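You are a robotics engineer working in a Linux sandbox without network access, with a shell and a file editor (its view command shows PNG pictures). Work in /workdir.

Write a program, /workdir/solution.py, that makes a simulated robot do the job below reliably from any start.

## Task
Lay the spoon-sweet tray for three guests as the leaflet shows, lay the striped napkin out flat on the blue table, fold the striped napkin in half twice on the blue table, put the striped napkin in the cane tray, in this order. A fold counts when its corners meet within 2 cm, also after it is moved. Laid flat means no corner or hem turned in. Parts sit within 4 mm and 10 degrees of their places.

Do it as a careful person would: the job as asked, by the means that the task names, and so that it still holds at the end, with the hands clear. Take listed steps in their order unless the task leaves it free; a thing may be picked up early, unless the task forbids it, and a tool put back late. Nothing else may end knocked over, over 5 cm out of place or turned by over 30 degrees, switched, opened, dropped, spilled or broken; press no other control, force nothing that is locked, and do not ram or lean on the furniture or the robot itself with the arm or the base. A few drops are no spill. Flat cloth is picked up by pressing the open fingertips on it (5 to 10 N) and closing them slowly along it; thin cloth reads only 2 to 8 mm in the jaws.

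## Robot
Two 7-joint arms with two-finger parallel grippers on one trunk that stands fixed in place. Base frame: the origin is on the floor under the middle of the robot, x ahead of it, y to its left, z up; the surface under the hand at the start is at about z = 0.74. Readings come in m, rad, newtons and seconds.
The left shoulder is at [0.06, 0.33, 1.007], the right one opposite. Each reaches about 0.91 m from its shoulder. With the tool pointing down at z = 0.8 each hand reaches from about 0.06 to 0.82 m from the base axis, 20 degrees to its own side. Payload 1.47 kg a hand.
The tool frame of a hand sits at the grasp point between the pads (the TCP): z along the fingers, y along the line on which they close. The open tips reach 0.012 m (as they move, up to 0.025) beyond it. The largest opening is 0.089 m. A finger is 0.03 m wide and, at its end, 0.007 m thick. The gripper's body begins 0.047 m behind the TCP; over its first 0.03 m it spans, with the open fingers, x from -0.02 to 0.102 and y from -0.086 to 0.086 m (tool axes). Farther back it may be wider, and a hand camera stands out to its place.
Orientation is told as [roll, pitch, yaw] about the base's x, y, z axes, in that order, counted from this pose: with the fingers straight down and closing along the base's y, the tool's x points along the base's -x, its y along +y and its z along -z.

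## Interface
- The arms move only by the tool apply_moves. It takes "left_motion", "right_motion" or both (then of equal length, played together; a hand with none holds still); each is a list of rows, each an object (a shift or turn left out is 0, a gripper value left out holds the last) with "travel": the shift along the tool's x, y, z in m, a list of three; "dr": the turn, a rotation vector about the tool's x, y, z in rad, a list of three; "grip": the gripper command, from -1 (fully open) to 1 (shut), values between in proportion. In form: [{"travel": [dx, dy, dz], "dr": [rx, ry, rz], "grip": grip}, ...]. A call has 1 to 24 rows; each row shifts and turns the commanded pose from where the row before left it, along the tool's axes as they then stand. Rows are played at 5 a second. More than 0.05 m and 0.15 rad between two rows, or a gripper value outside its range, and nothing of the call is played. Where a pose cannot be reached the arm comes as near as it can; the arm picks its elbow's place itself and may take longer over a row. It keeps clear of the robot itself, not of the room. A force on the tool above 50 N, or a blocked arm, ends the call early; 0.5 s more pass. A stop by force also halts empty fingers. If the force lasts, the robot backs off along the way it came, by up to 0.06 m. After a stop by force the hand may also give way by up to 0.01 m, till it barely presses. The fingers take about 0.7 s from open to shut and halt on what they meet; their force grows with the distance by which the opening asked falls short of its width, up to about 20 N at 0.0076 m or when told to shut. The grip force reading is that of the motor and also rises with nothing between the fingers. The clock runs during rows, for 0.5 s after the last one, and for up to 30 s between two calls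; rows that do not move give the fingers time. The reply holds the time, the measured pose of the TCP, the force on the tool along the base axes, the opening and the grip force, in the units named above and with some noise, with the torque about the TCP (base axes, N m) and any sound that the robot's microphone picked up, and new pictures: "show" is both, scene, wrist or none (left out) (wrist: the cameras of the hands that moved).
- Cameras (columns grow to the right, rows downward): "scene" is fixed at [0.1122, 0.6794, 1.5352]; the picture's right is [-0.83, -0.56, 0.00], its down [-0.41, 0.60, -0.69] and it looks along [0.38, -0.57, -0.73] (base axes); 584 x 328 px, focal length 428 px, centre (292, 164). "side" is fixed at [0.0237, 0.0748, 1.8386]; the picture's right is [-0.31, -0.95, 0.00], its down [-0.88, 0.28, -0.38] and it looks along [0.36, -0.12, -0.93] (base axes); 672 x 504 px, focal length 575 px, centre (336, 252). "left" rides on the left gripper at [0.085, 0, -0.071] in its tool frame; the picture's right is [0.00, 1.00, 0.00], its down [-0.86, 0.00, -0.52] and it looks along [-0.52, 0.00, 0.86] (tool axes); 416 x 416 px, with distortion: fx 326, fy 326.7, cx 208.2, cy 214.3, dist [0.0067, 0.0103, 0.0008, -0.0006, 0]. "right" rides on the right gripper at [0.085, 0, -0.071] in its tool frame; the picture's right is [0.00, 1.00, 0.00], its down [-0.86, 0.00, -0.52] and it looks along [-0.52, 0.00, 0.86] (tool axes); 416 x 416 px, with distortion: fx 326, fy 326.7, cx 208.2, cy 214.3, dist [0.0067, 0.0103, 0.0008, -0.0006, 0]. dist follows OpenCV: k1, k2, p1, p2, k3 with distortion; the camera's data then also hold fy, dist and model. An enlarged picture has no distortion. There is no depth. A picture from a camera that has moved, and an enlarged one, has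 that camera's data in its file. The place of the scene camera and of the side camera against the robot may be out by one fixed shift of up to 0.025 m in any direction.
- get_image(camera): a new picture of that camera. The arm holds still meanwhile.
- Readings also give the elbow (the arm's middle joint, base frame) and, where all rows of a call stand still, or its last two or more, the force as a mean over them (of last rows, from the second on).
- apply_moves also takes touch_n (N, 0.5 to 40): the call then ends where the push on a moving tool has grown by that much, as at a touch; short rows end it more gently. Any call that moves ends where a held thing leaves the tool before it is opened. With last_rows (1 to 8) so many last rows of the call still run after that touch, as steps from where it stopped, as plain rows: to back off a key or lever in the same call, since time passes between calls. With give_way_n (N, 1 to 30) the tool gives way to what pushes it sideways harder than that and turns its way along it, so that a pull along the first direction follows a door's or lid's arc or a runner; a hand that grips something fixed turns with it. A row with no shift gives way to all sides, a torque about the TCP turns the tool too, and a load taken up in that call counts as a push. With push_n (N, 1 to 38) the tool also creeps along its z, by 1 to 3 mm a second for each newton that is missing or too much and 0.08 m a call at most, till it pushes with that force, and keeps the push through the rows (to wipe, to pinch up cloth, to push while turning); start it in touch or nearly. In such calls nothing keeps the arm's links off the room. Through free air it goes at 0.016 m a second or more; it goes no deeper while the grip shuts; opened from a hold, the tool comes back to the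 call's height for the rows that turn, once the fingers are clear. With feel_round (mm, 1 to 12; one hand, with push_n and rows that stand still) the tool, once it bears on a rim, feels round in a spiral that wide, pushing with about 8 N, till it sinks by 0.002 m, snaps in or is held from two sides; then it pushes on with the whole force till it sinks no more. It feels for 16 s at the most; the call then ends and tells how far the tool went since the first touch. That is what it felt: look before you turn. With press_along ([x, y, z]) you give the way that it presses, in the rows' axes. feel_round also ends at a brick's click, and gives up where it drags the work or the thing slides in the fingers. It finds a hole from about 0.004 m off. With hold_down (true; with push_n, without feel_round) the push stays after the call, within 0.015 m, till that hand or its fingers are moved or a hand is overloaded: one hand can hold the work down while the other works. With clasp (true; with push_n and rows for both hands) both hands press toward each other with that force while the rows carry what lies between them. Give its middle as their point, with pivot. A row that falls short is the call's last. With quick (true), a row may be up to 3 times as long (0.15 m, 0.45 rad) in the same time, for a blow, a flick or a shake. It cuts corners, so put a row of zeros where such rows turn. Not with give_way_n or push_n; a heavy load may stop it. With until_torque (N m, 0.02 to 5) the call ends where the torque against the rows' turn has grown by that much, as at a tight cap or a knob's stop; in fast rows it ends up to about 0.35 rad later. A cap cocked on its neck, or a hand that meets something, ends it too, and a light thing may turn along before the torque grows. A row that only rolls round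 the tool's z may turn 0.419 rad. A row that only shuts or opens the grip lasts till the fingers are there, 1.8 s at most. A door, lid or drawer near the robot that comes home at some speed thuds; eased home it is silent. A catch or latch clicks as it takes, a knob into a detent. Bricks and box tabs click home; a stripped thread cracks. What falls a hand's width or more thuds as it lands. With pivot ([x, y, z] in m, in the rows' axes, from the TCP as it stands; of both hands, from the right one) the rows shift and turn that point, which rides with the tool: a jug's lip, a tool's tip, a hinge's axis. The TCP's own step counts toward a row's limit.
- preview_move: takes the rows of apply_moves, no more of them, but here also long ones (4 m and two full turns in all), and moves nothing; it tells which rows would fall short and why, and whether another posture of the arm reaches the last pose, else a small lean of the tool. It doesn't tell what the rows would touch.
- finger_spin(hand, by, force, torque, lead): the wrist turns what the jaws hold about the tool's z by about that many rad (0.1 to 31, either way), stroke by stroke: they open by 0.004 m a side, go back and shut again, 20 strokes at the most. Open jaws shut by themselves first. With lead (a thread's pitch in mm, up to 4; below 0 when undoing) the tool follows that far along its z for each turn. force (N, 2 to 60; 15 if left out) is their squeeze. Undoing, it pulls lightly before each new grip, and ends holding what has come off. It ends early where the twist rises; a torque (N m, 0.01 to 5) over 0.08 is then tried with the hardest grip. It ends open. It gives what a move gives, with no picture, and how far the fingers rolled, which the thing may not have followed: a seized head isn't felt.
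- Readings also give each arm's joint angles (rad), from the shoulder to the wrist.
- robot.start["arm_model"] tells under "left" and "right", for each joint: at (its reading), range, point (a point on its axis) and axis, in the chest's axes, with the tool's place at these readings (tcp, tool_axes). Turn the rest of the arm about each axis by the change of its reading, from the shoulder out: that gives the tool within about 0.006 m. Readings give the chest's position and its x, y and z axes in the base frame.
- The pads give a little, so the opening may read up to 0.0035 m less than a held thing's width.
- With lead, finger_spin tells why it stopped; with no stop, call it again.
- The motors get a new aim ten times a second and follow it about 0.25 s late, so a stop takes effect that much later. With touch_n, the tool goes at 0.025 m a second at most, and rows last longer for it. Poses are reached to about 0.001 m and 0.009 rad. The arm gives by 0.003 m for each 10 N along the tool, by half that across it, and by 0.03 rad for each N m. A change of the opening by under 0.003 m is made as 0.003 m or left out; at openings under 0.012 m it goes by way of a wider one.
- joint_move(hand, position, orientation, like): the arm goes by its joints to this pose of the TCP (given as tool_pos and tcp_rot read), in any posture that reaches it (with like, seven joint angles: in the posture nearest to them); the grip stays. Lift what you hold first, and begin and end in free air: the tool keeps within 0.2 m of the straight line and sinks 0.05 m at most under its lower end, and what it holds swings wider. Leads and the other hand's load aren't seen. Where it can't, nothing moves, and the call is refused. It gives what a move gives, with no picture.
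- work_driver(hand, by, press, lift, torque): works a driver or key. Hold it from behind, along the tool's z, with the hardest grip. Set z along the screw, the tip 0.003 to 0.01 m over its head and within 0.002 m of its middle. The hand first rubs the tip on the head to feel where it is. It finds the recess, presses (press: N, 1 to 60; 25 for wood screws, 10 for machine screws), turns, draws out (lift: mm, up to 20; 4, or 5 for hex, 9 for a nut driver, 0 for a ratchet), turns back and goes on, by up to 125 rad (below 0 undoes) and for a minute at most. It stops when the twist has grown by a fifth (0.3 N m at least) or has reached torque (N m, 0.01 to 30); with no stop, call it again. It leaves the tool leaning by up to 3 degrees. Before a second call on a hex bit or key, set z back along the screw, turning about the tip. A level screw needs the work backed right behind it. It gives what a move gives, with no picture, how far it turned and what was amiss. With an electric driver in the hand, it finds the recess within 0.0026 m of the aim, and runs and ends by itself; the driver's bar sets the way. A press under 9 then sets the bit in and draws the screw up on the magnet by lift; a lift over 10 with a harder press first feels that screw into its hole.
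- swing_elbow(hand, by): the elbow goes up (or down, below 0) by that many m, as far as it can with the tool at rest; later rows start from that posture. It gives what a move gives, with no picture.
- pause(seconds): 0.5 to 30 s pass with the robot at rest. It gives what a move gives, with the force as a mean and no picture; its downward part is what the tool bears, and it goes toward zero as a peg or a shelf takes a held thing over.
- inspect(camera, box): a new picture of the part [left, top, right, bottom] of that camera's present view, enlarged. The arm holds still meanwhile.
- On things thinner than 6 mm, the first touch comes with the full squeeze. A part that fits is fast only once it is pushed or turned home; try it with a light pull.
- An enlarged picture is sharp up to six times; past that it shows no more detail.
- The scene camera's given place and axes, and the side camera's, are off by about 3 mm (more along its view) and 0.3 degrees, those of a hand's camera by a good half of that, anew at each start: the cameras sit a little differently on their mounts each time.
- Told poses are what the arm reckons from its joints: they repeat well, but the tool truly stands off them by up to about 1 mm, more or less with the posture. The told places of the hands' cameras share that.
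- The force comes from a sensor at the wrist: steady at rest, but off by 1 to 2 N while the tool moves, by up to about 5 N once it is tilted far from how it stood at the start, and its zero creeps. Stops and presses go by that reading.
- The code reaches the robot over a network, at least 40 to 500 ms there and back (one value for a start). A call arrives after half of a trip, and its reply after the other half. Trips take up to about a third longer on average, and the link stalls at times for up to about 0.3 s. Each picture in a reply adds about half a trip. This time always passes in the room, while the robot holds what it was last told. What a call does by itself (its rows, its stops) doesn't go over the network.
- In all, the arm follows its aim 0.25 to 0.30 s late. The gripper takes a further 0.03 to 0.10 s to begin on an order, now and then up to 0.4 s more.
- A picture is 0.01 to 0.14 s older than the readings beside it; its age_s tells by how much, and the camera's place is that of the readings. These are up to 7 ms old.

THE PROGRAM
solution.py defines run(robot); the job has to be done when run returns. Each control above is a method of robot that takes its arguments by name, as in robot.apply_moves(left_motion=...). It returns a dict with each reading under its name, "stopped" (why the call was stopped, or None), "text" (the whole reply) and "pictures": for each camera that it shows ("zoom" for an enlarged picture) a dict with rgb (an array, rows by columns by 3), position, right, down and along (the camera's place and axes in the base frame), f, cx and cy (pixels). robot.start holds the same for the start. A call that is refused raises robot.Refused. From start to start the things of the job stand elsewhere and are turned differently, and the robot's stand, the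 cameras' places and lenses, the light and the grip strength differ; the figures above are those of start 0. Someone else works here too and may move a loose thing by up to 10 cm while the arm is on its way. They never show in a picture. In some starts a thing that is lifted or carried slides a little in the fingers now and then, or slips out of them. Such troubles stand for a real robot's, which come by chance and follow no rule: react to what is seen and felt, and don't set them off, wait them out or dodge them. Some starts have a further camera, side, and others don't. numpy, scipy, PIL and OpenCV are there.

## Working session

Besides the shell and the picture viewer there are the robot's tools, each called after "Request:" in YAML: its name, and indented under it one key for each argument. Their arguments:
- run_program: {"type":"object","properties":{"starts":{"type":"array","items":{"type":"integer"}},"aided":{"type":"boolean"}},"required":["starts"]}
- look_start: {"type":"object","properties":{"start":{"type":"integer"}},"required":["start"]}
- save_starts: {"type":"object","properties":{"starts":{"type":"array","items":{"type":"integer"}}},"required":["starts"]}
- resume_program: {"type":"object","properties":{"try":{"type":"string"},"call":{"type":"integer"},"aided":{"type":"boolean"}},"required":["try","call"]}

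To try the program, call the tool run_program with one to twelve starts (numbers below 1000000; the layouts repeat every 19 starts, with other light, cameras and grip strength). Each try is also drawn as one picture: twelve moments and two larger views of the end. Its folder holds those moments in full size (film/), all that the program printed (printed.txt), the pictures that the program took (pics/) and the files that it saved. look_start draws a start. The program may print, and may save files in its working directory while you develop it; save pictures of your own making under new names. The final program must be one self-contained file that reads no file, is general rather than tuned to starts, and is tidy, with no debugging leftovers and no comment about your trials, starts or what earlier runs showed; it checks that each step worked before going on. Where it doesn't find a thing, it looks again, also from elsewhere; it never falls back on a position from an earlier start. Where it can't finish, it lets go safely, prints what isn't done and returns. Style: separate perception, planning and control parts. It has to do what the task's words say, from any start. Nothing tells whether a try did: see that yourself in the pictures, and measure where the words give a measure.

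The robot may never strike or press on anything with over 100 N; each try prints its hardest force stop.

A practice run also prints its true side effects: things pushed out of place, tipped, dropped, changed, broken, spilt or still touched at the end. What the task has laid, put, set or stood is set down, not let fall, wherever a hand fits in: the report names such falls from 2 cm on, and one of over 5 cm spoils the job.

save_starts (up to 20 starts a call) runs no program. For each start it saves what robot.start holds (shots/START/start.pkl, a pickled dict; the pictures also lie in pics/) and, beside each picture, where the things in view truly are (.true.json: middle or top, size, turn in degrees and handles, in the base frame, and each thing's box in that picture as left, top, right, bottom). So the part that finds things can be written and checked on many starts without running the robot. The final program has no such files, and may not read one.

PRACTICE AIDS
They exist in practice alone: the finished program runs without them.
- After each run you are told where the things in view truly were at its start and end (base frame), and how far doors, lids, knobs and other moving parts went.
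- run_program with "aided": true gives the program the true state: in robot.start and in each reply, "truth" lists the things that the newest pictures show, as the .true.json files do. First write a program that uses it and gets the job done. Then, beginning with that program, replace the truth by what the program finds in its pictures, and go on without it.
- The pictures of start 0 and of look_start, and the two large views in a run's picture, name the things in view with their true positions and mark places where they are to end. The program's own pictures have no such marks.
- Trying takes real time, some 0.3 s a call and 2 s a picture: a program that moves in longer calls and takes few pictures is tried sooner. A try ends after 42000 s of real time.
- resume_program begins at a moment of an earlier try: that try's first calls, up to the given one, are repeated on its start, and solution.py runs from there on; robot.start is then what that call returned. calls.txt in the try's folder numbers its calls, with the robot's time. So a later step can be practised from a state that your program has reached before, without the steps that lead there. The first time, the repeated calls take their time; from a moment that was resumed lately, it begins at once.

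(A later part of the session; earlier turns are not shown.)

```bash
cd /workdir/dev; cat p3b_napkin.py
```

```text
FINGERTIP = patch(np.linspace(-0.014, 0.014, 15), np.linspace(0.0005, 0.0065, 4))
STOW_OPENING = 0.06
PRESS_OPENING = 0.07
WIPE_OPENINGS = np.linspace(0.01, 0.066, 12)
TIP_LENGTH = 0.025
LEAN = 0.5


@dataclass
class Style:
    """A way to pinch: a light push well inside the edge takes the top layer alone, a firm one takes all.
    `cover` is the share of each fingertip that lies on the cloth; `turn` turns the jaws from across a hem to along it."""
    opening: float
    push: float
    cover: float = 1.0
    inset: float = 0.0
    turn: float = 0.0


PLAIN = Style(0.038, 6, 0.55)
OTHER_STYLES = [Style(0.038, 3, inset=0.004), Style(0.038, 4, 0.5, turn=np.pi / 2), PLAIN,
                Style(0.044, 3, inset=0.025), Style(0.05, 7, inset=0.012)]
FOLD_STYLES = [Style(0.037, 7, inset=0.008), Style(0.044, 8, inset=0.008)]
CLAMP_OPENING = 0.064


def plan_site(table, solids):
    """Where the napkin can lie flat with room round it and in reach of both hands."""
    ground, grid = Grid((0.05, -0.75), (0.95, 0.55), 0.002), Grid((0.3, -0.5), (0.7, 0.3), 0.004)
    free = 0.01 - table.gap(ground.xy)
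    for solid in solids:
        free = np.minimum(free, solid.gap(ground.xy) - 0.2 * np.clip(solid.lift + solid.kind.height - 0.04, 0, 0.12))
    steps, best = np.linspace(-0.5, 0.5, 14) * NAPKIN_SIDE, None
    for yaw in np.arange(-0.4, 0.7, 0.05):
        site = Thing(NAPKIN, np.zeros(2), yaw)
        room = ground.read(free, grid.xy[:, :, None] + site.outward(patch(steps, steps))).min(-1)
        reach = np.ones(grid.shape)
        for hand, end in itertools.product(HANDS, (-1, 1)):
            out = np.linalg.norm(grid.xy + site.outward((end * 0.13, SIDE[hand] * 0.12)) - SHOULDER[hand][:2], axis=-1)
            reach = np.minimum(reach, np.minimum(0.70 - out, out - 0.24))
        merit = np.minimum(room, 0.03) + 0.05 * room + 0.2 * np.minimum(reach, 0.1) + np.minimum(reach, 0.02) - 0.02 * abs(yaw)
        cell = np.unravel_index(merit.argmax(), grid.shape)
        if best is None or merit[cell] > best[0]:
            best = merit[cell], Thing(NAPKIN, grid.xy[cell], yaw)
    return best[1]


def overview_pose(hand, spot, distance, turn=0.0):
    """A pose that looks straight down on a spot, or at a slant where that is out of reach."""
    yaw = bearing(spot - SHOULDER[hand][:2]) + np.pi + turn
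    poses = [viewing_pose(lifted(spot, 0), distance, yaw, slant, 0.1) for slant in (0.1, 0.0, 0.2, -0.1, 0.3, -0.2, -0.35)]
    return max(poses, key=lambda pose: min(reach_margin(hand, pose), 0.02))


def plan_pivot(site, solids):
    """The spot near the site where the napkin has room to turn round."""
    spots = site.xy + patch(*[np.arange(-0.08, 0.081, 0.004)] * 2)
    room = np.min([solid.gap(spots) for solid in solids], 0) - NAPKIN_SIDE / np.sqrt(2)
    return spots[(np.minimum(room, 0.012) - 0.1 * np.linalg.norm(spots - site.xy, axis=1)).argmax()]


def folding_place(site):
    """Where the napkin is to lie between its folds: near its site, and well before the right shoulder."""
    return np.array([site.xy[0] - 0.02, np.clip(site.xy[1], -0.24, -0.17)])


def plan_shift(basket, site, pivot, table, solids):
    """The shortest way to slide the cane tray well clear of where the napkin is to lie, to turn,
    and to come over the table's edge."""
    shifts = [length * heading(angle) for length in np.arange(0, 0.36, 0.01) for angle in np.arange(-2.4, 0.5, 0.15)]
    ramp = np.linspace(*(line.end("right") for line in over_edge(table, Line(folding_place(site) + (0.04, 0.02), 0.7, NAPKIN_SIDE), 0.12)[1::5]), 12)

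    def room(shift):
        halfway, end = (Thing(BASKET, basket.xy + part * shift, basket.yaw) for part in (0.5, 1.0))
        edge = np.vstack([halfway.corners(), end.corners()])
        return min(site.gap(end.corners()).min() - 0.07, end.gap(pivot) - NAPKIN_SIDE / np.sqrt(2) - 0.02, end.gap(ramp).min() - 0.045,
                   2 * (0.03 - table.gap(edge).max()), 0.66 - dist(end.xy, SHOULDER["right"][:2]),
                   *(solid.gap(edge).min() - 0.01 for solid in solids), 0.0)

    return max(shifts, key=room)


def rim_grasp(basket, shift, solids):
    """The pose with the jaws astride a wall of the cane tray that is best in reach before and after a shift."""
    def merit(pose):
        ends = [pose, pose.moved(shift)]
        return (min(*(reach_margin("right", end) for end in ends), 0.04) - 0.03 * abs(unit(pose.xy - basket.xy) @ turn2(np.pi / 2) @ unit(shift))
                + min(clearance(ends, hand_points(0.03), solids).min(), 0.02))

    return max((Pose(lifted(basket.xy + 0.092 * heading(wall), 0.037), wall + turn)
                for wall in basket.yaw + np.arange(4) * np.pi / 2 for turn in (-np.pi / 2, np.pi / 2)), key=merit)


def fingertips_at(hand, xy, height, yaw, lean):
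    """The pose with the shut fingertips at a point, leaning along the arm as far as its reach asks for."""
    out, best = unit(xy - SHOULDER[hand][:2]), None
    for extra in sorted(np.linspace(-0.7, 0.7, 15), key=abs) if height > 0.03 else (0.0,):
        pose = Pose([0, 0, 0], yaw, lean + extra * out)
        pose = pose.at(lifted(xy, height) - TIP_LENGTH * pose.R[:, 2])
        margin = reach_margin(hand, pose)
        if best is None or margin > best[0]:
            best = margin, pose
        if margin > 0.008:
            break
    return best[1]


@dataclass
class Line:
    """The level line between the hands' fingertips. Its yaw is the way ahead, with the left hand on the left;
    `tilt` leans the fingers that way, and `splay` toward each other. A line without span is one hand's place."""
    middle: np.ndarray
    yaw: float
    span: float
    height: float = 0.0
    tilt: float = 0.0
    splay: float = 0.0

    @staticmethod
    def between(left, right):
        return Line((left + right) / 2, bearing(left - right) - np.pi / 2, dist(left, right))

    def end(self, hand):
        return self.middle + SIDE[hand] * self.span / 2 * heading(self.yaw + np.pi / 2)

    def moved(self, ahead, height, tilt=0.0):
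        return replace(self, middle=self.middle + ahead * heading(self.yaw), height=height, tilt=tilt)

    def lean(self, hand):
        return turn2(self.yaw) @ (self.tilt, -SIDE[hand] * self.splay)

    def pose(self, hand, turn):
        return fingertips_at(hand, self.end(hand), self.height, self.yaw + turn, self.lean(hand))


def hoist(first, last):
    """Lines that lead from the table up to where the cloth hangs, rising before they go across."""
    return [replace(first, middle=first.middle + (last.middle - first.middle) * t ** 1.5, yaw=first.yaw + (last.yaw - first.yaw) * t ** 1.5,
                    height=first.height + (last.height - first.height) * np.sin(t * np.pi / 2), tilt=last.tilt * t ** 1.5)
            for t in np.linspace(0, 1, 7)[1:]]


def touching_down(last, way, length, run, dip=0.008):
    """The two lines between which hanging cloth first touches the table, while it is already on its way."""
    lower = last.moved(-way * (length - dip + run - 0.007), length - dip)
    return [lower.moved(-way * 2.3 * (dip + 0.014), length + 0.014), lower]


def drape(last, way, length, run, dip=0.008):
    """Lines along which cloth of a length, hanging from the hands, is drawn onto the table in the way ahead (1)
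    or back (-1), and is drawn on by `run` to straighten it."""
    return touching_down(last, way, length, run, dip) + [
        last.moved(-way * 0.035, 0.035, last.tilt), last.moved(0, last.height + 0.012, last.tilt), last]


def over_edge(table, last, length, aside=0.0):
    """Lines along which cloth of a length is lowered beyond the table's near edge and drawn up over it.
    Its hem then never meets the table end on, and what was bent under is pulled straight."""
    yaw = last.yaw + wrap(table.yaw - last.yaw, np.pi / 2)
    track = last.middle - np.outer(np.arange(0, 0.6, 0.002), heading((yaw + last.yaw) / 2 + aside))
    edge, radius = replace(last, middle=track[np.argmax(table.gap(track) > 0)], yaw=yaw), length - 0.035
    return [edge.moved(-0.025, length + 0.02, -LEAN), edge.moved(-0.025, radius, -LEAN),
            *(edge.moved(radius * np.sin(angle), radius * np.cos(angle), -LEAN) for angle in (0.4, 0.9)),
            last.moved(-0.035, 0.035, last.tilt), last.moved(0, last.height + 0.012, last.tilt), last]


def room_along(lines, solids):
    """The least distance from the solids of cloth that hangs or trails from a row of lines."""
    across = np.array([np.linspace(line.end("left"), line.end("right"), 10) for line in lines])
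    return min(solid.gap(np.linspace(across[:-1], across[1:], 8)).min() for solid in solids)


def advances(first, last):
    """Whether both hands draw the cloth on from one line to the other."""
    return min((last.end(hand) - first.end(hand)) @ heading(line.yaw) for hand in HANDS for line in (first, last)) > 0


@dataclass
class Pinch:
    """Where open jaws press on the cloth, and how the hand moves while they shut."""
    xy: np.ndarray
    closing: np.ndarray
    style: Style
    shift: np.ndarray = (0.0, 0.0)
    lean: np.ndarray = (0.0, 0.0)

    def pose(self, hand):
        return fingertips_at(hand, self.xy, 0.0, bearing(self.closing) + np.pi / 2, np.array(self.lean))


def pinch_near(cloth, xy, closing, style):
    """The spot nearest to a point at which both open fingertips lie on the cloth."""
    spots = xy + patch(*[np.arange(-0.07, 0.07, 0.0015)] * 2)
    axes = np.array([turn2(np.pi / 2) @ closing, closing])
    tips = [spots[:, None] + side * (FINGERTIP + (0, style.opening / 2)) @ axes for side in (-1, 1)]
    covered = np.min([(cloth.grid.read(cloth.inside, tip) > style.inset).mean(1) for tip in tips], 0)
    return spots[(np.linalg.norm(spots - xy, axis=1) + np.maximum(style.cover - covered, 0)).argmin()]


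@dataclass
class Carry:
    """Cloth is pinched, taken up along some lines and laid down along others; `turns` are the tools' yaws on a line."""
    pinches: dict
    turns: dict
    up: list
    down: list
    margin: float

    def start_pose(self, hand):
        return self.pinches[hand].pose(hand)

    def poses(self, lines):
        return {hand: [line.pose(hand, turn) for line in lines] for hand, turn in self.turns.items()}


def plan_carry(pinches, first, up, down, solids):
    """Turns each tool the way round that leaves the most room to its joints, to the things about and to the other arm."""
    options, best = {hand: [] for hand in pinches}, None
    for (hand, pinch), sign in itertools.product(pinches.items(), (1, -1)):
        pinch = replace(pinch, closing=sign * pinch.closing)
        turn = bearing(pinch.closing) + np.pi / 2 - first.yaw
        poses = [pinch.pose(hand)] + [line.pose(hand, turn) for line in up + down]
        twists = np.array([arm_posture(hand, pose)[2] for pose in poses])
        swept = poses[:1] + [a.mix(b, t) for a, b in zip(poses, poses[1:]) for t in np.arange(1, 0, -0.03 / max(dist(a.p, b.p), 0.03))]
        margin = min(*(reach_margin(hand, pose) for pose in poses), 2 - np.abs(np.diff(twists)).max(initial=0),
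                     clearance(swept, hand_points(pinch.style.opening), solids).min() + 0.005)
        options[hand].append((pinch, turn, poses, margin, np.abs(twists - np.pi).max()))
    for choice in itertools.product(*options.values()):
        chosen, turns, tracks, margins, twists = zip(*choice)
        apart = [arms_apart(dict(zip(pinches, poses))) - 0.004 for poses in zip(*tracks) if len(poses) == 2]
        margin = min([*margins, *apart])
        merit = min(margin, 0.015) - 0.001 * sum(twists)
        if best is None or merit > best[0]:
            best = merit, Carry(dict(zip(pinches, chosen)), dict(zip(pinches, turns)), up, down, margin)
    return best[1]


def plan_tug(cloth, tip, style, hanging, site, solids):
    """One hand draws a tip of the napkin across its site: low over the table, or with a length of it hanging."""
    across = turn2(np.pi / 2) @ tip.outward
    pinch, carries = Pinch(pinch_near(cloth, tip.xy, across, replace(style, cover=style.cover ** 2)), across, style), []
    first = Line(pinch.xy, bearing(tip.outward), 0.0)
    for swing, radius in itertools.product((1.1, 1.4, 0.7, 1.8, 0.0, -0.7, -1.4, -1.8, 2.4, -2.4), (0.14, 0.1)):
        last = Line(site.xy + radius * heading(first.yaw + swing), first.yaw + (1 if hanging else 0.6) * swing, 0.0, 0.006)
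        down = drape(last, 1, hanging, 0.0) if hanging else [replace(last, height=0.025), last]
        up = hoist(first, down[0]) if hanging else [replace(first, height=0.025)]
        carries.append(plan_carry({"right": pinch}, first, up, down, solids))
        if carries[-1].margin > 0.008:
            break
    return max(carries, key=lambda carry: carry.margin)


def hem_pinches(cloth, hem, style):
    """Pinches that plough up the ends of a hem, the line that the hands then hold,
    the way ahead (1) or back (-1) that leads out of the napkin, and how much of it will hang."""
    way, pinches = -np.sign((cloth.centre - hem.middle) @ heading(hem.yaw)), {}
    for hand in HANDS:
        inward = -way * heading(hem.yaw + way * SIDE[hand] * style.turn)
        pinches[hand] = Pinch(pinch_near(cloth, hem.end(hand), inward, style), inward, style, inward * style.opening / 2)
    first = Line.between(*(pinches[hand].xy + pinches[hand].shift for hand in HANDS))
    return pinches, first, way, NAPKIN_SIDE - style.opening * np.cos(style.turn) - style.inset - 0.005


def plan_spreading(cloth, left, right, style, site, table, solids):
    """Both hands take two tips, let the napkin hang from them, and draw it onto its site:
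    over the table's edge if they hold its far side."""
    (pinches, first, way, hanging), carries = hem_pinches(cloth, Line.between(left.xy, right.xy), style), []
    last = Line(site.outward((way * (hanging - NAPKIN_SIDE / 2), 0)), first.yaw + wrap(site.yaw - first.yaw), first.span, 0.004)
    landings = [over_edge(table, last, hanging, aside) for aside in (0.0, -0.2, 0.2) if way > 0 and OPT['edge']]
    landings += [drape(replace(last, middle=last.middle + aside * heading(last.yaw + np.pi / 2)), way, hanging, run)
                 for run, aside in ((0.04, 0.0), (0.02, 0.0), (0.0, 0.0), (0.0, 0.025))]
    for down in landings:
        widest = [replace(line, span=NAPKIN_SIDE + 0.006) for line in down]
        carries.append(plan_carry(pinches, first, hoist(first, down[0]), widest, solids))
        if down[0].tilt:
            carries[-1].margin = min(carries[-1].margin, room_along(widest, solids))
        if carries[-1].margin > (0.002 if down[0].tilt else 0.008):
            break
    return max(carries, key=lambda carry: carry.margin)


@dataclass
class Stroke:
    """The poses through which one hand goes while its fingertips press on the napkin."""
    hand: str
    poses: list
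    margin: float


def plan_wipe(flaw, solids):
    """As the jaws open, one finger keeps pressing on its spot and the other skims outward over a flaw."""
    anchor, wipes = lifted(flaw.xy - max(0.073, 2 * flaw.depth + 0.025) * flaw.outward, 0.001), []
    for hand, side in itertools.product(HANDS[::-1], (1, -1)):
        poses = []
        for opening in WIPE_OPENINGS:
            lean = flaw.outward * np.arcsin(OPT['gap'] / (opening + 0.007))
            pose = Pose([0, 0, 0], bearing(side * flaw.outward) - np.pi / 2, lean)
            poses.append(pose.at(anchor - pose.R @ (0.0, -side * (opening / 2 + 0.007), tip_length(opening))))
        margin = min(*(room_alone(hand, pose.moved(up=up)) for pose in poses[::len(poses) - 1] for up in (0.0, 0.05)),
                     *(clearance([pose], hand_points(opening), solids)[0] for pose, opening in zip(poses, WIPE_OPENINGS)))
        wipes.append(Stroke(hand, poses, margin))
    return max(wipes, key=lambda wipe: min(wipe.margin, 0.01))


def plan_turning(middle, turn, site, pivot, solids):
    """Open jaws press on the napkin's middle, turn it where there is room, and slide it onto its site."""
    stops, strokes = [(middle, 0.0), *((pivot, turn * t) for t in np.linspace(0, 1, 8)), (site.xy, turn)], []
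    for hand, yaw in itertools.product(HANDS[::-1], np.arange(8) * np.pi / 4):
        poses = [Pose(lifted(xy, tip_length(PRESS_OPENING)), yaw + turned) for xy, turned in stops]
        twists = np.array([arm_posture(hand, pose)[2] for pose in poses])
        strokes.append(Stroke(hand, poses, min(*(room_alone(hand, pose) for pose in poses), 2 - np.abs(np.diff(twists)).max(),
                                               clearance(poses, hand_points(PRESS_OPENING), solids).min())))
    return max(strokes, key=lambda stroke: min(stroke.margin, 0.02))


def edge_merit(cloth, a, b):
    """How likely two tips are the ends of one of the napkin's hems."""
    length, ahead = dist(a.xy, b.xy), turn2(np.pi / 2) @ unit(b.xy - a.xy)
    across = (cloth.outline - a.xy) @ ahead
    beyond = min(across.max(), -across.min())
    if length < 0.12:
        return -np.inf
    return (sum(tip.likeness + 0.5 * min(tip.turn, 1.4) for tip in (a, b)) - 25 * beyond
            - (20 if cloth.share > 0.8 else 6) * max(NAPKIN_SIDE - 0.005 - length, 0) - 30 * max(length - NAPKIN_SIDE - 0.012, 0))


def choose_spreading(cloth, shunned, style, site, table, solids):
    """The carry by the likeliest hem that both hands reach, rather one that ends at none of the shunned spots,
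    and the turn of the napkin that would bring a much better hem to the front."""
    def merit(pair):
        return edge_merit(cloth, *pair) - 0.3 * sum(dist(tip.xy, spot) < 0.07 for spot in shunned for tip in pair)

    pairs = sorted((pair for pair in itertools.permutations(cloth.tips(), 2) if merit(pair) > -0.5), key=merit, reverse=True)
    if not pairs:
        return None, 0.0
    best = Line.between(*(tip.xy for tip in pairs[0]))
    turn = wrap(site.yaw - best.yaw - np.pi * ((cloth.centre - best.middle) @ heading(best.yaw) < 0)) if cloth.share > 0.7 else 0.0
    for left, right in pairs:
        if abs(wrap(Line.between(left.xy, right.xy).yaw - site.yaw)) < 2.1:
            carry = plan_spreading(cloth, left, right, style, site, table, solids)
            note('EDGE', left, right, merit((left, right)), carry.margin, 'best', merit(pairs[0]))
            if carry.margin > -0.002:
                return carry, turn * (merit(pairs[0]) > merit((left, right)) + 0.25)
    return None, turn


def plan_flip(cloth, flaw, site, solids):
    """Both hands let the napkin hang by a hem far from a flaw, lay its lower part down on its face,
    and the rest back over that."""
    corners, carries = cloth.corners(), []
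    hems = [Line.between(corners[k], corners[k - step]) for k in range(4) for step in (1, 3)]
    for hem, shift in itertools.product(hems, patch((0.0, -0.04, 0.04), (0.02, -0.01))):
        if dist(hem.middle, flaw.xy) > 0.22 and abs(wrap(hem.yaw - site.yaw)) < 2.2:
            pinches, first, way, hanging = hem_pinches(cloth, replace(hem, span=hem.span - 0.008), PLAIN)
            middle, upper = Line(site.outward(shift), first.yaw + wrap(site.yaw - first.yaw), first.span), hanging - 0.17
            turning = middle.moved(-way * 0.115, upper + 0.004)
            down = touching_down(turning.moved(-way * upper, 0), -way, hanging, 0.04) + [
                turning, middle.moved(-way * 0.03, 0.03), middle.moved(0, 0.018), middle.moved(0, 0.008)]
            carries.append(plan_carry(pinches, first, hoist(first, down[0]), down, solids))
            if carries[-1].margin > 0.006:
                break
    return max(carries, key=lambda carry: carry.margin, default=None)


def fold_pinches(line, style):
    return {hand: Pinch(line.end(hand), heading(line.yaw), style, lean=line.lean(hand)) for hand in HANDS}


def held_line(line, style):
    """The stretch of a middle line that the fingertips hold; over a short one the hands lean apart."""
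    return replace(line, span=line.span - 2 * style.inset, splay=0.06 * (line.span < 0.75 * NAPKIN_SIDE))


def middle_lines(cloth):
    """The lines that the napkin can be folded along, each both ways round, with the length of the halves."""
    corners = cloth.frame()
    middles = (corners + np.roll(corners, -1, 0)) / 2
    lines = [(Line.between(middles[k], middles[k - 2]), dist(middles[k - 1], middles[k - 3]) / 2) for k in range(4)]
    return [(line, length) for line, length in lines if line.span < 2.4 * length]


def pinch_margin(line, style, table, solids):
    """The room that is left to hands that pinch up a middle line and turn it to the table's edge."""
    raised = replace(line, height=0.14)
    beyond = over_edge(table, replace(line, yaw=line.yaw - wrap(line.yaw)), 0.12)[0]
    return plan_carry(fold_pinches(line, style), line, [raised, *hoist(raised, beyond)[1::2]], [], solids).margin


def plan_fold(cloth, folds, site, table, solids):
    """Both hands pinch up the ends of a middle line, let the halves hang together, and draw them over the table's edge.
    The first fold swings round on the table, so that both hands can take the next middle line."""
    style, options, best = FOLD_STYLES[folds], [], None
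    for line, length in middle_lines(cloth):
        first = held_line(line, style)
        if abs(wrap(first.yaw)) < 2.2 and pinch_margin(first, style, table, solids) > -0.012:
            options += [(first, length, *choice) for choice in itertools.product(
                (0.0, 0.25) if folds else (0.6, 0.8), patch(np.arange(-0.09, 0.07, 0.03), np.arange(-0.06, 0.1, 0.03)), (0.0, -0.2))]

    def cost(first, length, yaw, shift, aside):
        return abs(wrap(first.yaw)) + 2 * yaw + 10 * np.linalg.norm(shift) - aside

    for first, length, yaw, shift, aside in sorted(options, key=lambda option: cost(*option)):
        middle, hanging = Line(folding_place(site) + shift, first.yaw + wrap(yaw - first.yaw), first.span - 0.003, splay=first.splay), length - style.opening / 2
        half = Thing(Kind("napkin", (length / 2, first.span / 2 + style.inset), 0.0, 0.0), middle.middle, middle.yaw)
        down = over_edge(table, middle.moved(hanging - length / 2, 0.008, -LEAN), hanging, aside)
        raised = replace(first, height=down[0].height)
        up = [raised, *hoist(raised, down[0])[1::2]]
        margin = min(-table.gap(half.corners()).max() - 0.01, room_along(down, solids) - 0.015, room_along(up[1:], solids) + 0.01,
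                     *(solid.gap(half.corners()).min() - 0.01 for solid in solids))
        if not advances(down[3], down[4]) or best and margin <= best.margin:
            continue
        if folds == 0:
            line = held_line(Line(half.xy, half.yaw - np.pi / 2, length), FOLD_STYLES[1])
            margin = min(margin, pinch_margin(line, FOLD_STYLES[1], table, solids))
        if best and margin <= best.margin:
            continue
        carry = plan_carry(fold_pinches(first, style), first, up, down[1:], solids)
        carry.margin = min(carry.margin, margin)
        if best is None or carry.margin > best.margin:
            best = carry
        if best.margin > 0.003:
            break
    return best


def plan_ridge(carry, bound, loose):
    """The pose in which one hand props up its end of a middle line, and the other hand's pose astride
    the far end of the ridge that this raises."""
    start, end = carry.pinches[bound], carry.pinches[loose]
    way = unit(end.xy - start.xy)
    return (replace(start, lean=0.4 * way).pose(bound).moved(up=OPT['prop']),
            replace(end, xy=end.xy - 0.012 * way, lean=-0.12 * way).pose(loose).moved(up=OPT['clamp']))


def plan_stowing(cloth, spine, basket, solids):
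    """One hand ploughs up the middle of the last fold's spine, which lies in a known way from the napkin's middle,
    and draws the napkin into the cane tray over the wall."""
    box = cloth.box()
    yaw = spine + wrap(box.yaw - spine, np.pi / 2)
    ahead, hanging, carries = heading(yaw), NAPKIN_SIDE / 2 + 0.003 - STOW_OPENING, []
    hem = (cloth.outline - box.xy) @ np.array([ahead, heading(yaw + np.pi / 2)]).T
    edge = box.xy + hem[np.abs(hem[:, 1]) < 0.015, 0].max() * ahead
    pinch = Pinch(edge + (0.003 - STOW_OPENING / 2) * ahead, -ahead, Style(STOW_OPENING, 8), -ahead * STOW_OPENING / 2)
    first = Line(pinch.xy + pinch.shift, yaw, 0.0)
    toward = yaw + wrap(bearing(basket.xy - first.middle) - yaw)
    for turn in sorted(wrap(basket.yaw - toward, np.pi / 2) + np.arange(-1, 2) * np.pi / 2, key=abs):
        wall = Line(basket.xy - basket.kind.half[0] * heading(toward + turn), toward + turn, 0.0)
        last = wall.moved(basket.kind.half[0] + hanging - NAPKIN_SIDE / 4 + 0.018, 0.012)
        down = [wall.moved(ahead, height) for ahead, height in ((-0.16, 0.125), (-0.1, 0.095), (-0.02, 0.05), (0.04, 0.045))]
        up = [first.moved(0.02, 0.05), first.moved(0.0, 0.14), replace(down[0], height=0.14)]
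        carries.append(plan_carry({"right": pinch}, first, up, down + [last.moved(-0.02, 0.03), last], solids))
        carries[-1].margin = min(carries[-1].margin, room_along(down, solids) - NAPKIN_SIDE / 4)
    return max(carries, key=lambda carry: min(carry.margin, 0.01))


def plan_fetching(stripes, basket, site, solids):
    """One hand lifts the napkin out of the cane tray by any part, and draws it onto its site."""
    xy = basket.outward(np.clip(basket.inward(stripes.xy), -0.04, 0.04))
    first = Line(xy, bearing(site.xy - xy), 0.0)
    down = drape(Line(site.xy + 0.08 * heading(first.yaw), first.yaw, 0.0, 0.006), 1, 0.18, 0.0)
    pinch = Pinch(xy, heading(basket.yaw), Style(0.05, 10))
    return plan_carry({"right": pinch}, first, [replace(first, height=0.25)], down, [solid for solid in solids if solid is not basket])
```

```bash
cd /workdir/dev; cat p1_geometry.py; cat p4_control.py
```

```text
"""Lays the spoon-sweet tray, then spreads, folds and stows the striped napkin."""
import copy
import itertools
from dataclasses import dataclass, field, replace

import cv2
import numpy as np
from scipy import ndimage, optimize
from scipy.spatial.transform import Rotation

# ======================================================================================
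# Geometry
# ======================================================================================

TABLE_Z = 0.74
HANDS = ("left", "right")
SIDE = {"left": 1, "right": -1}
SHOULDER = {"left": np.array([0.06, 0.33, 1.007]), "right": np.array([0.06, -0.33, 1.007])}
TOOL_DOWN = np.diag([-1.0, 1.0, -1.0])
CAMERA_AT = np.array([0.085, 0.0, -0.071])
CAMERA_PITCH = 0.543
MAX_OPENING = 0.0887
UP = np.array([0.0, 0.0, 1.0])


class Trouble(Exception):
    """A step that cannot be completed."""


def wrap(angle, period=2 * np.pi):
    return (angle + period / 2) % period - period / 2


def unit(v):
    v = np.asarray(v, float)
    return v / max(np.linalg.norm(v), 1e-12)


def heading(angle):
    return np.array([np.cos(angle), np.sin(angle)])


def bearing(v):
    return float(np.arctan2(v[1], v[0]))


def turn2(angle):
    c, s = np.cos(angle), np.sin(angle)
    return np.array([[c, -s], [s, c]])


def dist(a, b):
    return float(np.linalg.norm(np.asarray(a, float) - np.asarray(b, float)))


def patch(xs, ys):
    return np.array(list(itertools.product(np.atleast_1d(xs), np.atleast_1d(ys))))


def lifted(xy, height):
    """Table points raised to a height over the table top."""
    xy = np.asarray(xy, float)[..., :2]
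    z = np.broadcast_to(TABLE_Z + np.asarray(height, float), xy.shape[:-1])
    return np.concatenate([xy, z[..., None]], -1)


def rotation(vector):
    return cv2.Rodrigues(np.asarray(vector, float))[0]


class Pose:
    """A tool pose: place, turn about the vertical, and the way the fingers lean from straight down."""

    def __init__(self, p, yaw=0.0, lean=(0.0, 0.0)):
        self.p, self.yaw, self.lean = np.array(p, float), float(yaw), np.array(lean, float)
        self.R = rotation([self.lean[1], -self.lean[0], 0.0]) @ rotation([0.0, 0.0, self.yaw]) @ TOOL_DOWN

    @staticmethod
    def from_axes(p, R, near_yaw):
        z = R[:, 2]
        lean = unit(z[:2]) * np.arctan2(np.hypot(z[0], z[1]), -z[2])
        upright = rotation([lean[1], -lean[0], 0.0]).T @ R @ TOOL_DOWN
        return Pose(p, near_yaw + wrap(bearing(upright[:, 0]) - near_yaw), lean)

    @property
    def xy(self):
        return self.p[:2]

    @property
    def height(self):
        return self.p[2] - TABLE_Z

    def at(self, p):
        return Pose(p, self.yaw, self.lean)

    def moved(self, xy=(0.0, 0.0), up=0.0):
        return self.at(self.p + [xy[0], xy[1], up])

    def at_height(self, height):
        return self.at(lifted(self.p, height))

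    def mix(self, other, t):
        return Pose(self.p + (other.p - self.p) * t, self.yaw + (other.yaw - self.yaw) * t,
                    self.lean + (other.lean - self.lean) * t)


def arm_links(hand, pose):
    """With the elbow up: the wrist's place from the shoulder, and the ways of the forearm and of the link after it."""
    z = pose.R[:, 2]
    flange = pose.p - 0.247 * z - SHOULDER[hand]
    out = unit([flange[0], flange[1], 0.0])
    link = unit(out - (out @ z) * z)
    for _ in range(4):
        wrist = flange - 0.076 * link
        span = np.linalg.norm(wrist)
        ahead = wrist / span
        upward = unit(UP - ahead[2] * ahead)
        dip = np.arccos(np.clip((0.3512 ** 2 + span ** 2 - 0.2977 ** 2) / (2 * 0.3512 * span), -1, 1)) + 0.2225
        forearm = np.cos(dip) * ahead - np.sin(dip) * upward
        link = unit(forearm - (forearm @ z) * z)
    return wrist, forearm, link


def arm_posture(hand, pose):
    """The distance from shoulder to wrist, the wrist's bend, and the tool's turn on the wrist."""
    wrist, forearm, link = arm_links(hand, pose)
    bend = np.arccos(np.clip(forearm @ pose.R[:, 2], -1, 1)) * np.sign(link[:2] @ wrist[:2])
    turn = np.arctan2(link @ -pose.R[:, 1], link @ -pose.R[:, 0]) % (2 * np.pi)
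    return np.linalg.norm(wrist), bend, turn


def arms_apart(poses):
    """The room between the two arms, from the shoulders to the hands' cameras."""
    points, radii = [], np.array([0.115, 0.1, 0.09] + [0.055] * 7 + [0.05, 0.045, 0.025])
    for hand in HANDS:
        pose, (wrist, forearm, _) = poses[hand], arm_links(hand, poses[hand])
        points.append(np.vstack([SHOULDER[hand] + np.outer((0.0, 0.33, 0.66), wrist - 0.28 * forearm),
                                 SHOULDER[hand] + wrist - np.outer((0.28, 0.21, 0.14, 0.07, 0.0), forearm),
                                 pose.p - np.outer((0.247, 0.18, 0.12, 0.07), pose.R[:, 2]), pose.p + pose.R @ CAMERA_AT]))
    return (np.linalg.norm(points[0][:, None] - points[1], axis=-1) - radii[:, None] - radii).min()


def reach_margin(hand, pose):
    """Positive where the arm takes the pose with room to spare; roughly in metres."""
    span, bend, turn = arm_posture(hand, pose)
    return min(0.638 - span, span - 0.165, 0.1 * (bend - 0.2), 0.1 * (np.pi - 0.2 - abs(turn - np.pi)))


def wound(hand, pose):
    """The same pose, with its yaw counted on the branch that the wrist's last joint can follow."""
    ahead = bearing(pose.p - 0.2 * pose.R[:, 2] - SHOULDER[hand])
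    near = ahead + arm_posture(hand, pose)[2]
    return Pose(pose.p, near + wrap(pose.yaw - near), pose.lean)


def viewing_pose(target, distance, yaw, slant, row=0.0):
    """The tool pose whose camera sees a point from that distance, `slant` off the vertical toward `yaw`,
    `row` rad above the picture's middle."""
    pose = Pose([0, 0, 0], yaw, heading(yaw) * (slant + row - CAMERA_PITCH))
    sight = np.append(heading(yaw) * np.sin(slant), -np.cos(slant))
    return pose.at(np.asarray(target, float) - distance * sight - pose.R @ CAMERA_AT)


def tip_length(opening):
    """How far the fingertips reach beyond the TCP."""
    return float(np.interp(opening, [0.0, 0.02, 0.04, 0.05, 0.062, 0.075, MAX_OPENING],
                           [0.0248, 0.025, 0.024, 0.0228, 0.0208, 0.0175, 0.012]))

# ======================================================================================
# Control
# ======================================================================================

ROW_TIME = 0.2
ROWS_PER_CALL = 24
ROW_TURN = 0.14
STILL = {"travel": [0.0, 0.0, 0.0]}


def grip_command(opening):
    return float(np.clip(1 - 2 * opening / MAX_OPENING, -1, 1))


def row_between(a, b):
    return {"travel": (a.R.T @ (b.p - a.p)).tolist(), "dr": Rotation.from_matrix(a.R.T @ b.R).as_rotvec().tolist()}


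class Arms:
    """Moves the hands along straight stretches and keeps the newest readings."""

    def __init__(self, robot):
        self.robot = robot
        self.readings = robot.start

    def pose(self, hand):
        p = np.array(self.readings[hand + "_tool_pos"])
        R = Rotation.from_euler("xyz", self.readings[hand + "_tcp_rot"]).as_matrix() @ TOOL_DOWN
        last_joint = self.readings[hand + "_joint angles"][6] * (1 if hand == "left" else -1)
        return Pose.from_axes(p, R, bearing(p - 0.2 * R[:, 2] - SHOULDER[hand]) + np.pi + last_joint)

    def opening(self, hand):
        return self.readings[hand + "_width"]

    def squeeze(self, hand):
        return self.readings[hand + "_grip_force"]

    def force(self, hand):
        return np.array(self.readings[hand + "_ft_force"])

    def play(self, rows, **options):
        """Plays rows and tells how the call ended: done, touch, lost, short or blocked."""
        self.readings = self.robot.apply_moves(**{hand + "_motion": r for hand, r in rows.items()}, **options)
        stopped = self.readings["stopped"]
        if stopped:
            return "touch" if "as was asked" in stopped else "lost" if "held" in stopped else "blocked"
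        return "short" if "out of reach" in self.readings["text"] else "done"

    def rows(self, ways, speed, opening=None):
        """Rows of equal number that take each hand through its poses."""
        tracks = {hand: [self.pose(hand)] for hand in ways}
        for goals in zip(*ways.values()):
            goals = {hand: wound(hand, goal) for hand, goal in zip(ways, goals)}
            steps = 1
            for hand, b in goals.items():
                a = tracks[hand][-1]
                steps = max(steps, dist(a.p, b.p) / (speed * ROW_TIME),
                            (abs(b.yaw - a.yaw) + dist(a.lean, b.lean)) / ROW_TURN)
            steps = int(np.ceil(steps))
            for hand, b in goals.items():
                a = tracks[hand][-1]
                tracks[hand] += [a.mix(b, (i + 1) / steps) for i in range(steps)]
        grip = {} if opening is None else {"grip": grip_command(opening)}
        return {hand: [dict(row_between(a, b), **grip) for a, b in zip(track, track[1:])] for hand, track in tracks.items()}

    def follow(self, ways, speed=0.22, opening=None, **options):
        rows = self.rows(ways, speed, opening)
        count = len(next(iter(rows.values())))
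        for first in range(0, count, ROWS_PER_CALL):
            outcome = self.play({hand: r[first:first + ROWS_PER_CALL] for hand, r in rows.items()}, **options)
            if outcome != "done":
                return outcome
        return "done"

    def go(self, hand, *poses, **options):
        return self.follow({hand: poses}, **options)

    def settle(self, hand, pose, point=(0.0, 0.0, 0.0), tolerance=0.0004):
        """Takes out what the joints' friction leaves of a move, judged at a point that rides with the tool."""
        for _ in range(4):
            now = self.pose(hand)
            off = pose.p + pose.R @ point - now.p - now.R @ point
            if np.linalg.norm(off * [1, 1, 0.3]) < tolerance:
                break
            self.go(hand, now.at(now.p + off))

    def set_opening(self, hands, opening, rows=2, **options):
        """Opens or shuts the jaws evenly over a number of rows."""
        ramps = {hand: np.linspace(grip_command(self.opening(hand)), grip_command(opening), rows + 1)[1:]
                 for hand in hands}
        return self.play({hand: [{"grip": float(g)} for g in ramp] for hand, ramp in ramps.items()}, **options)

    def rest(self, seconds=0.5):
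        self.readings = self.robot.pause(seconds=seconds)

    def raise_elbow(self, hand):
        """Swings the elbow back over the line from shoulder to hand if it has drifted aside."""
        pose = self.pose(hand)
        ahead = unit((pose.p - 0.247 * pose.R[:, 2] - SHOULDER[hand])[:2])
        elbow = np.array(self.readings[hand + "_elbow"]) - SHOULDER[hand]
        if abs(ahead[0] * elbow[1] - ahead[1] * elbow[0]) > 0.06:
            try:
                self.readings = self.robot.swing_elbow(hand=hand, by=0.15)
            except self.robot.Refused:
                pass

    def unwind(self, hand):
        """Where the shoulder has wound up, brings it back with the hand staying where it is, high in free air."""
        joints, pose = list(self.readings[hand + "_joint angles"]), self.pose(hand)
        if abs(joints[2]) > 0.6:
            joints[:3] = -SIDE[hand] * bearing(arm_links(hand, pose)[0]), 0.0, 0.0
            joints[4] = 0.0
            try:
                self.readings = self.robot.joint_move(hand=hand, position=self.readings[hand + "_tool_pos"],
                                                      orientation=self.readings[hand + "_tcp_rot"], like=joints)
            except self.robot.Refused:
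                pass
            note('UNWIND', hand, self.readings[hand + "_joint angles"])

    def picture(self, hand):
        return self.robot.get_image(camera=hand)["pictures"][hand]


class Setback(Exception):
    """An attempt that failed in a way that another one may mend."""


def persist(complaint, step, *arguments, attempts=6):
    """Repeats a step after each setback, and gives up with the complaint in the end."""
    for _ in range(attempts):
        try:
            return step(*arguments)
        except Setback as setback:
            note('SETBACK', setback)
            reason = setback
    raise Trouble(f"{complaint}: {reason}")


class Bench:
    """The arms, their cameras and the scene: looking, and getting about."""

    def __init__(self, robot):
        self.arms, self.scene = Arms(robot), Scene()
        self.mounts = {hand: np.zeros(6) for hand in HANDS}
        self.tints = {hand: TABLE_TINT for hand in HANDS}
        self.calibrated = set()

    def look(self, hand):
        arms = self.arms
        view = View(arms.picture(hand), hand, arms.pose(hand), arms.opening(hand), self.mounts[hand], self.tints[hand])
        self.tints[hand] = view.tint
        return view

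    def travel(self, hand, goal, opening=None, load=np.zeros((0, 3)), solids=None):
        """Takes a hand, with the points of its load, over whatever stands in between."""
        start = self.arms.pose(hand)
        body = np.vstack([hand_points(self.arms.opening(hand) if opening is None else opening), load])
        route = plan_route(hand, start, goal, body, self.scene.solids() if solids is None else solids)
        if opening is not None and route[0].height > start.height + 0.005:
            self.arms.go(hand, route[0])
        outcome = self.arms.go(hand, *route, opening=opening)
        if outcome == "short":
            self.arms.raise_elbow(hand)
            outcome = self.arms.go(hand, *route[-2:])
        return outcome

    def park(self, hand):
        if dist(self.arms.pose(hand).p, PARKED[hand].p) > 0.02:
            self.travel(hand, PARKED[hand])
        self.arms.unwind(hand)

    def take_turn(self, hand):
        """Clears the table for one hand."""
        self.park(HANDS[hand == "left"])

    def survey(self):
        """Looks the whole table over with both hands, from other places again while something is missing."""
        arms = self.arms
        arms.follow({hand: [arms.pose(hand).at_height(0.36)] for hand in HANDS})
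        arms.follow({hand: [survey_pose(hand, SURVEY_SPOTS[hand][0], 0.1)] for hand in HANDS}, opening=MAX_OPENING)
        for shift, slant in ((0.0, 0.1), (0.06, -0.1)):
            views = []
            for hand in HANDS:
                arms.raise_elbow(hand)
                for spot in SURVEY_SPOTS[hand]:
                    arms.go(hand, survey_pose(hand, np.add(spot, shift), slant))
                    views.append(self.look(hand))
                arms.go(hand, PARKED[hand])
            if self.scene.survey(views):
                break
        note('survey', [(t.kind.name, t.xy, round(t.yaw, 2), round(getattr(t, 'match', 0), 2)) for t in self.scene.standing()])
        return views

    def calibrate(self, hand, tray):
        """Finds how a hand's camera truly sits, from views of a tray with the tool turned on the spot."""
        if hand in self.calibrated:
            return
        views = []
        for pose in calibration_poses(hand, tray, self.scene.solids()):
            self.travel(hand, pose, MAX_OPENING)
            view, before = self.look(hand), tray.xy
            if self.scene.refresh(view, tray):
                views = (views if dist(before, tray.xy) < 0.009 else []) + [view.without(self.scene.upright())]
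        if len(views) >= 3:
            found = fit(views, tray, (0.008, 0.004, 0.002, 0.002), mount=self.mounts[hand])
            tray.xy, tray.yaw = found.xy, found.yaw
            self.calibrated.add(hand)
            note('mount', hand, self.mounts[hand] * 1000, found.score)
```

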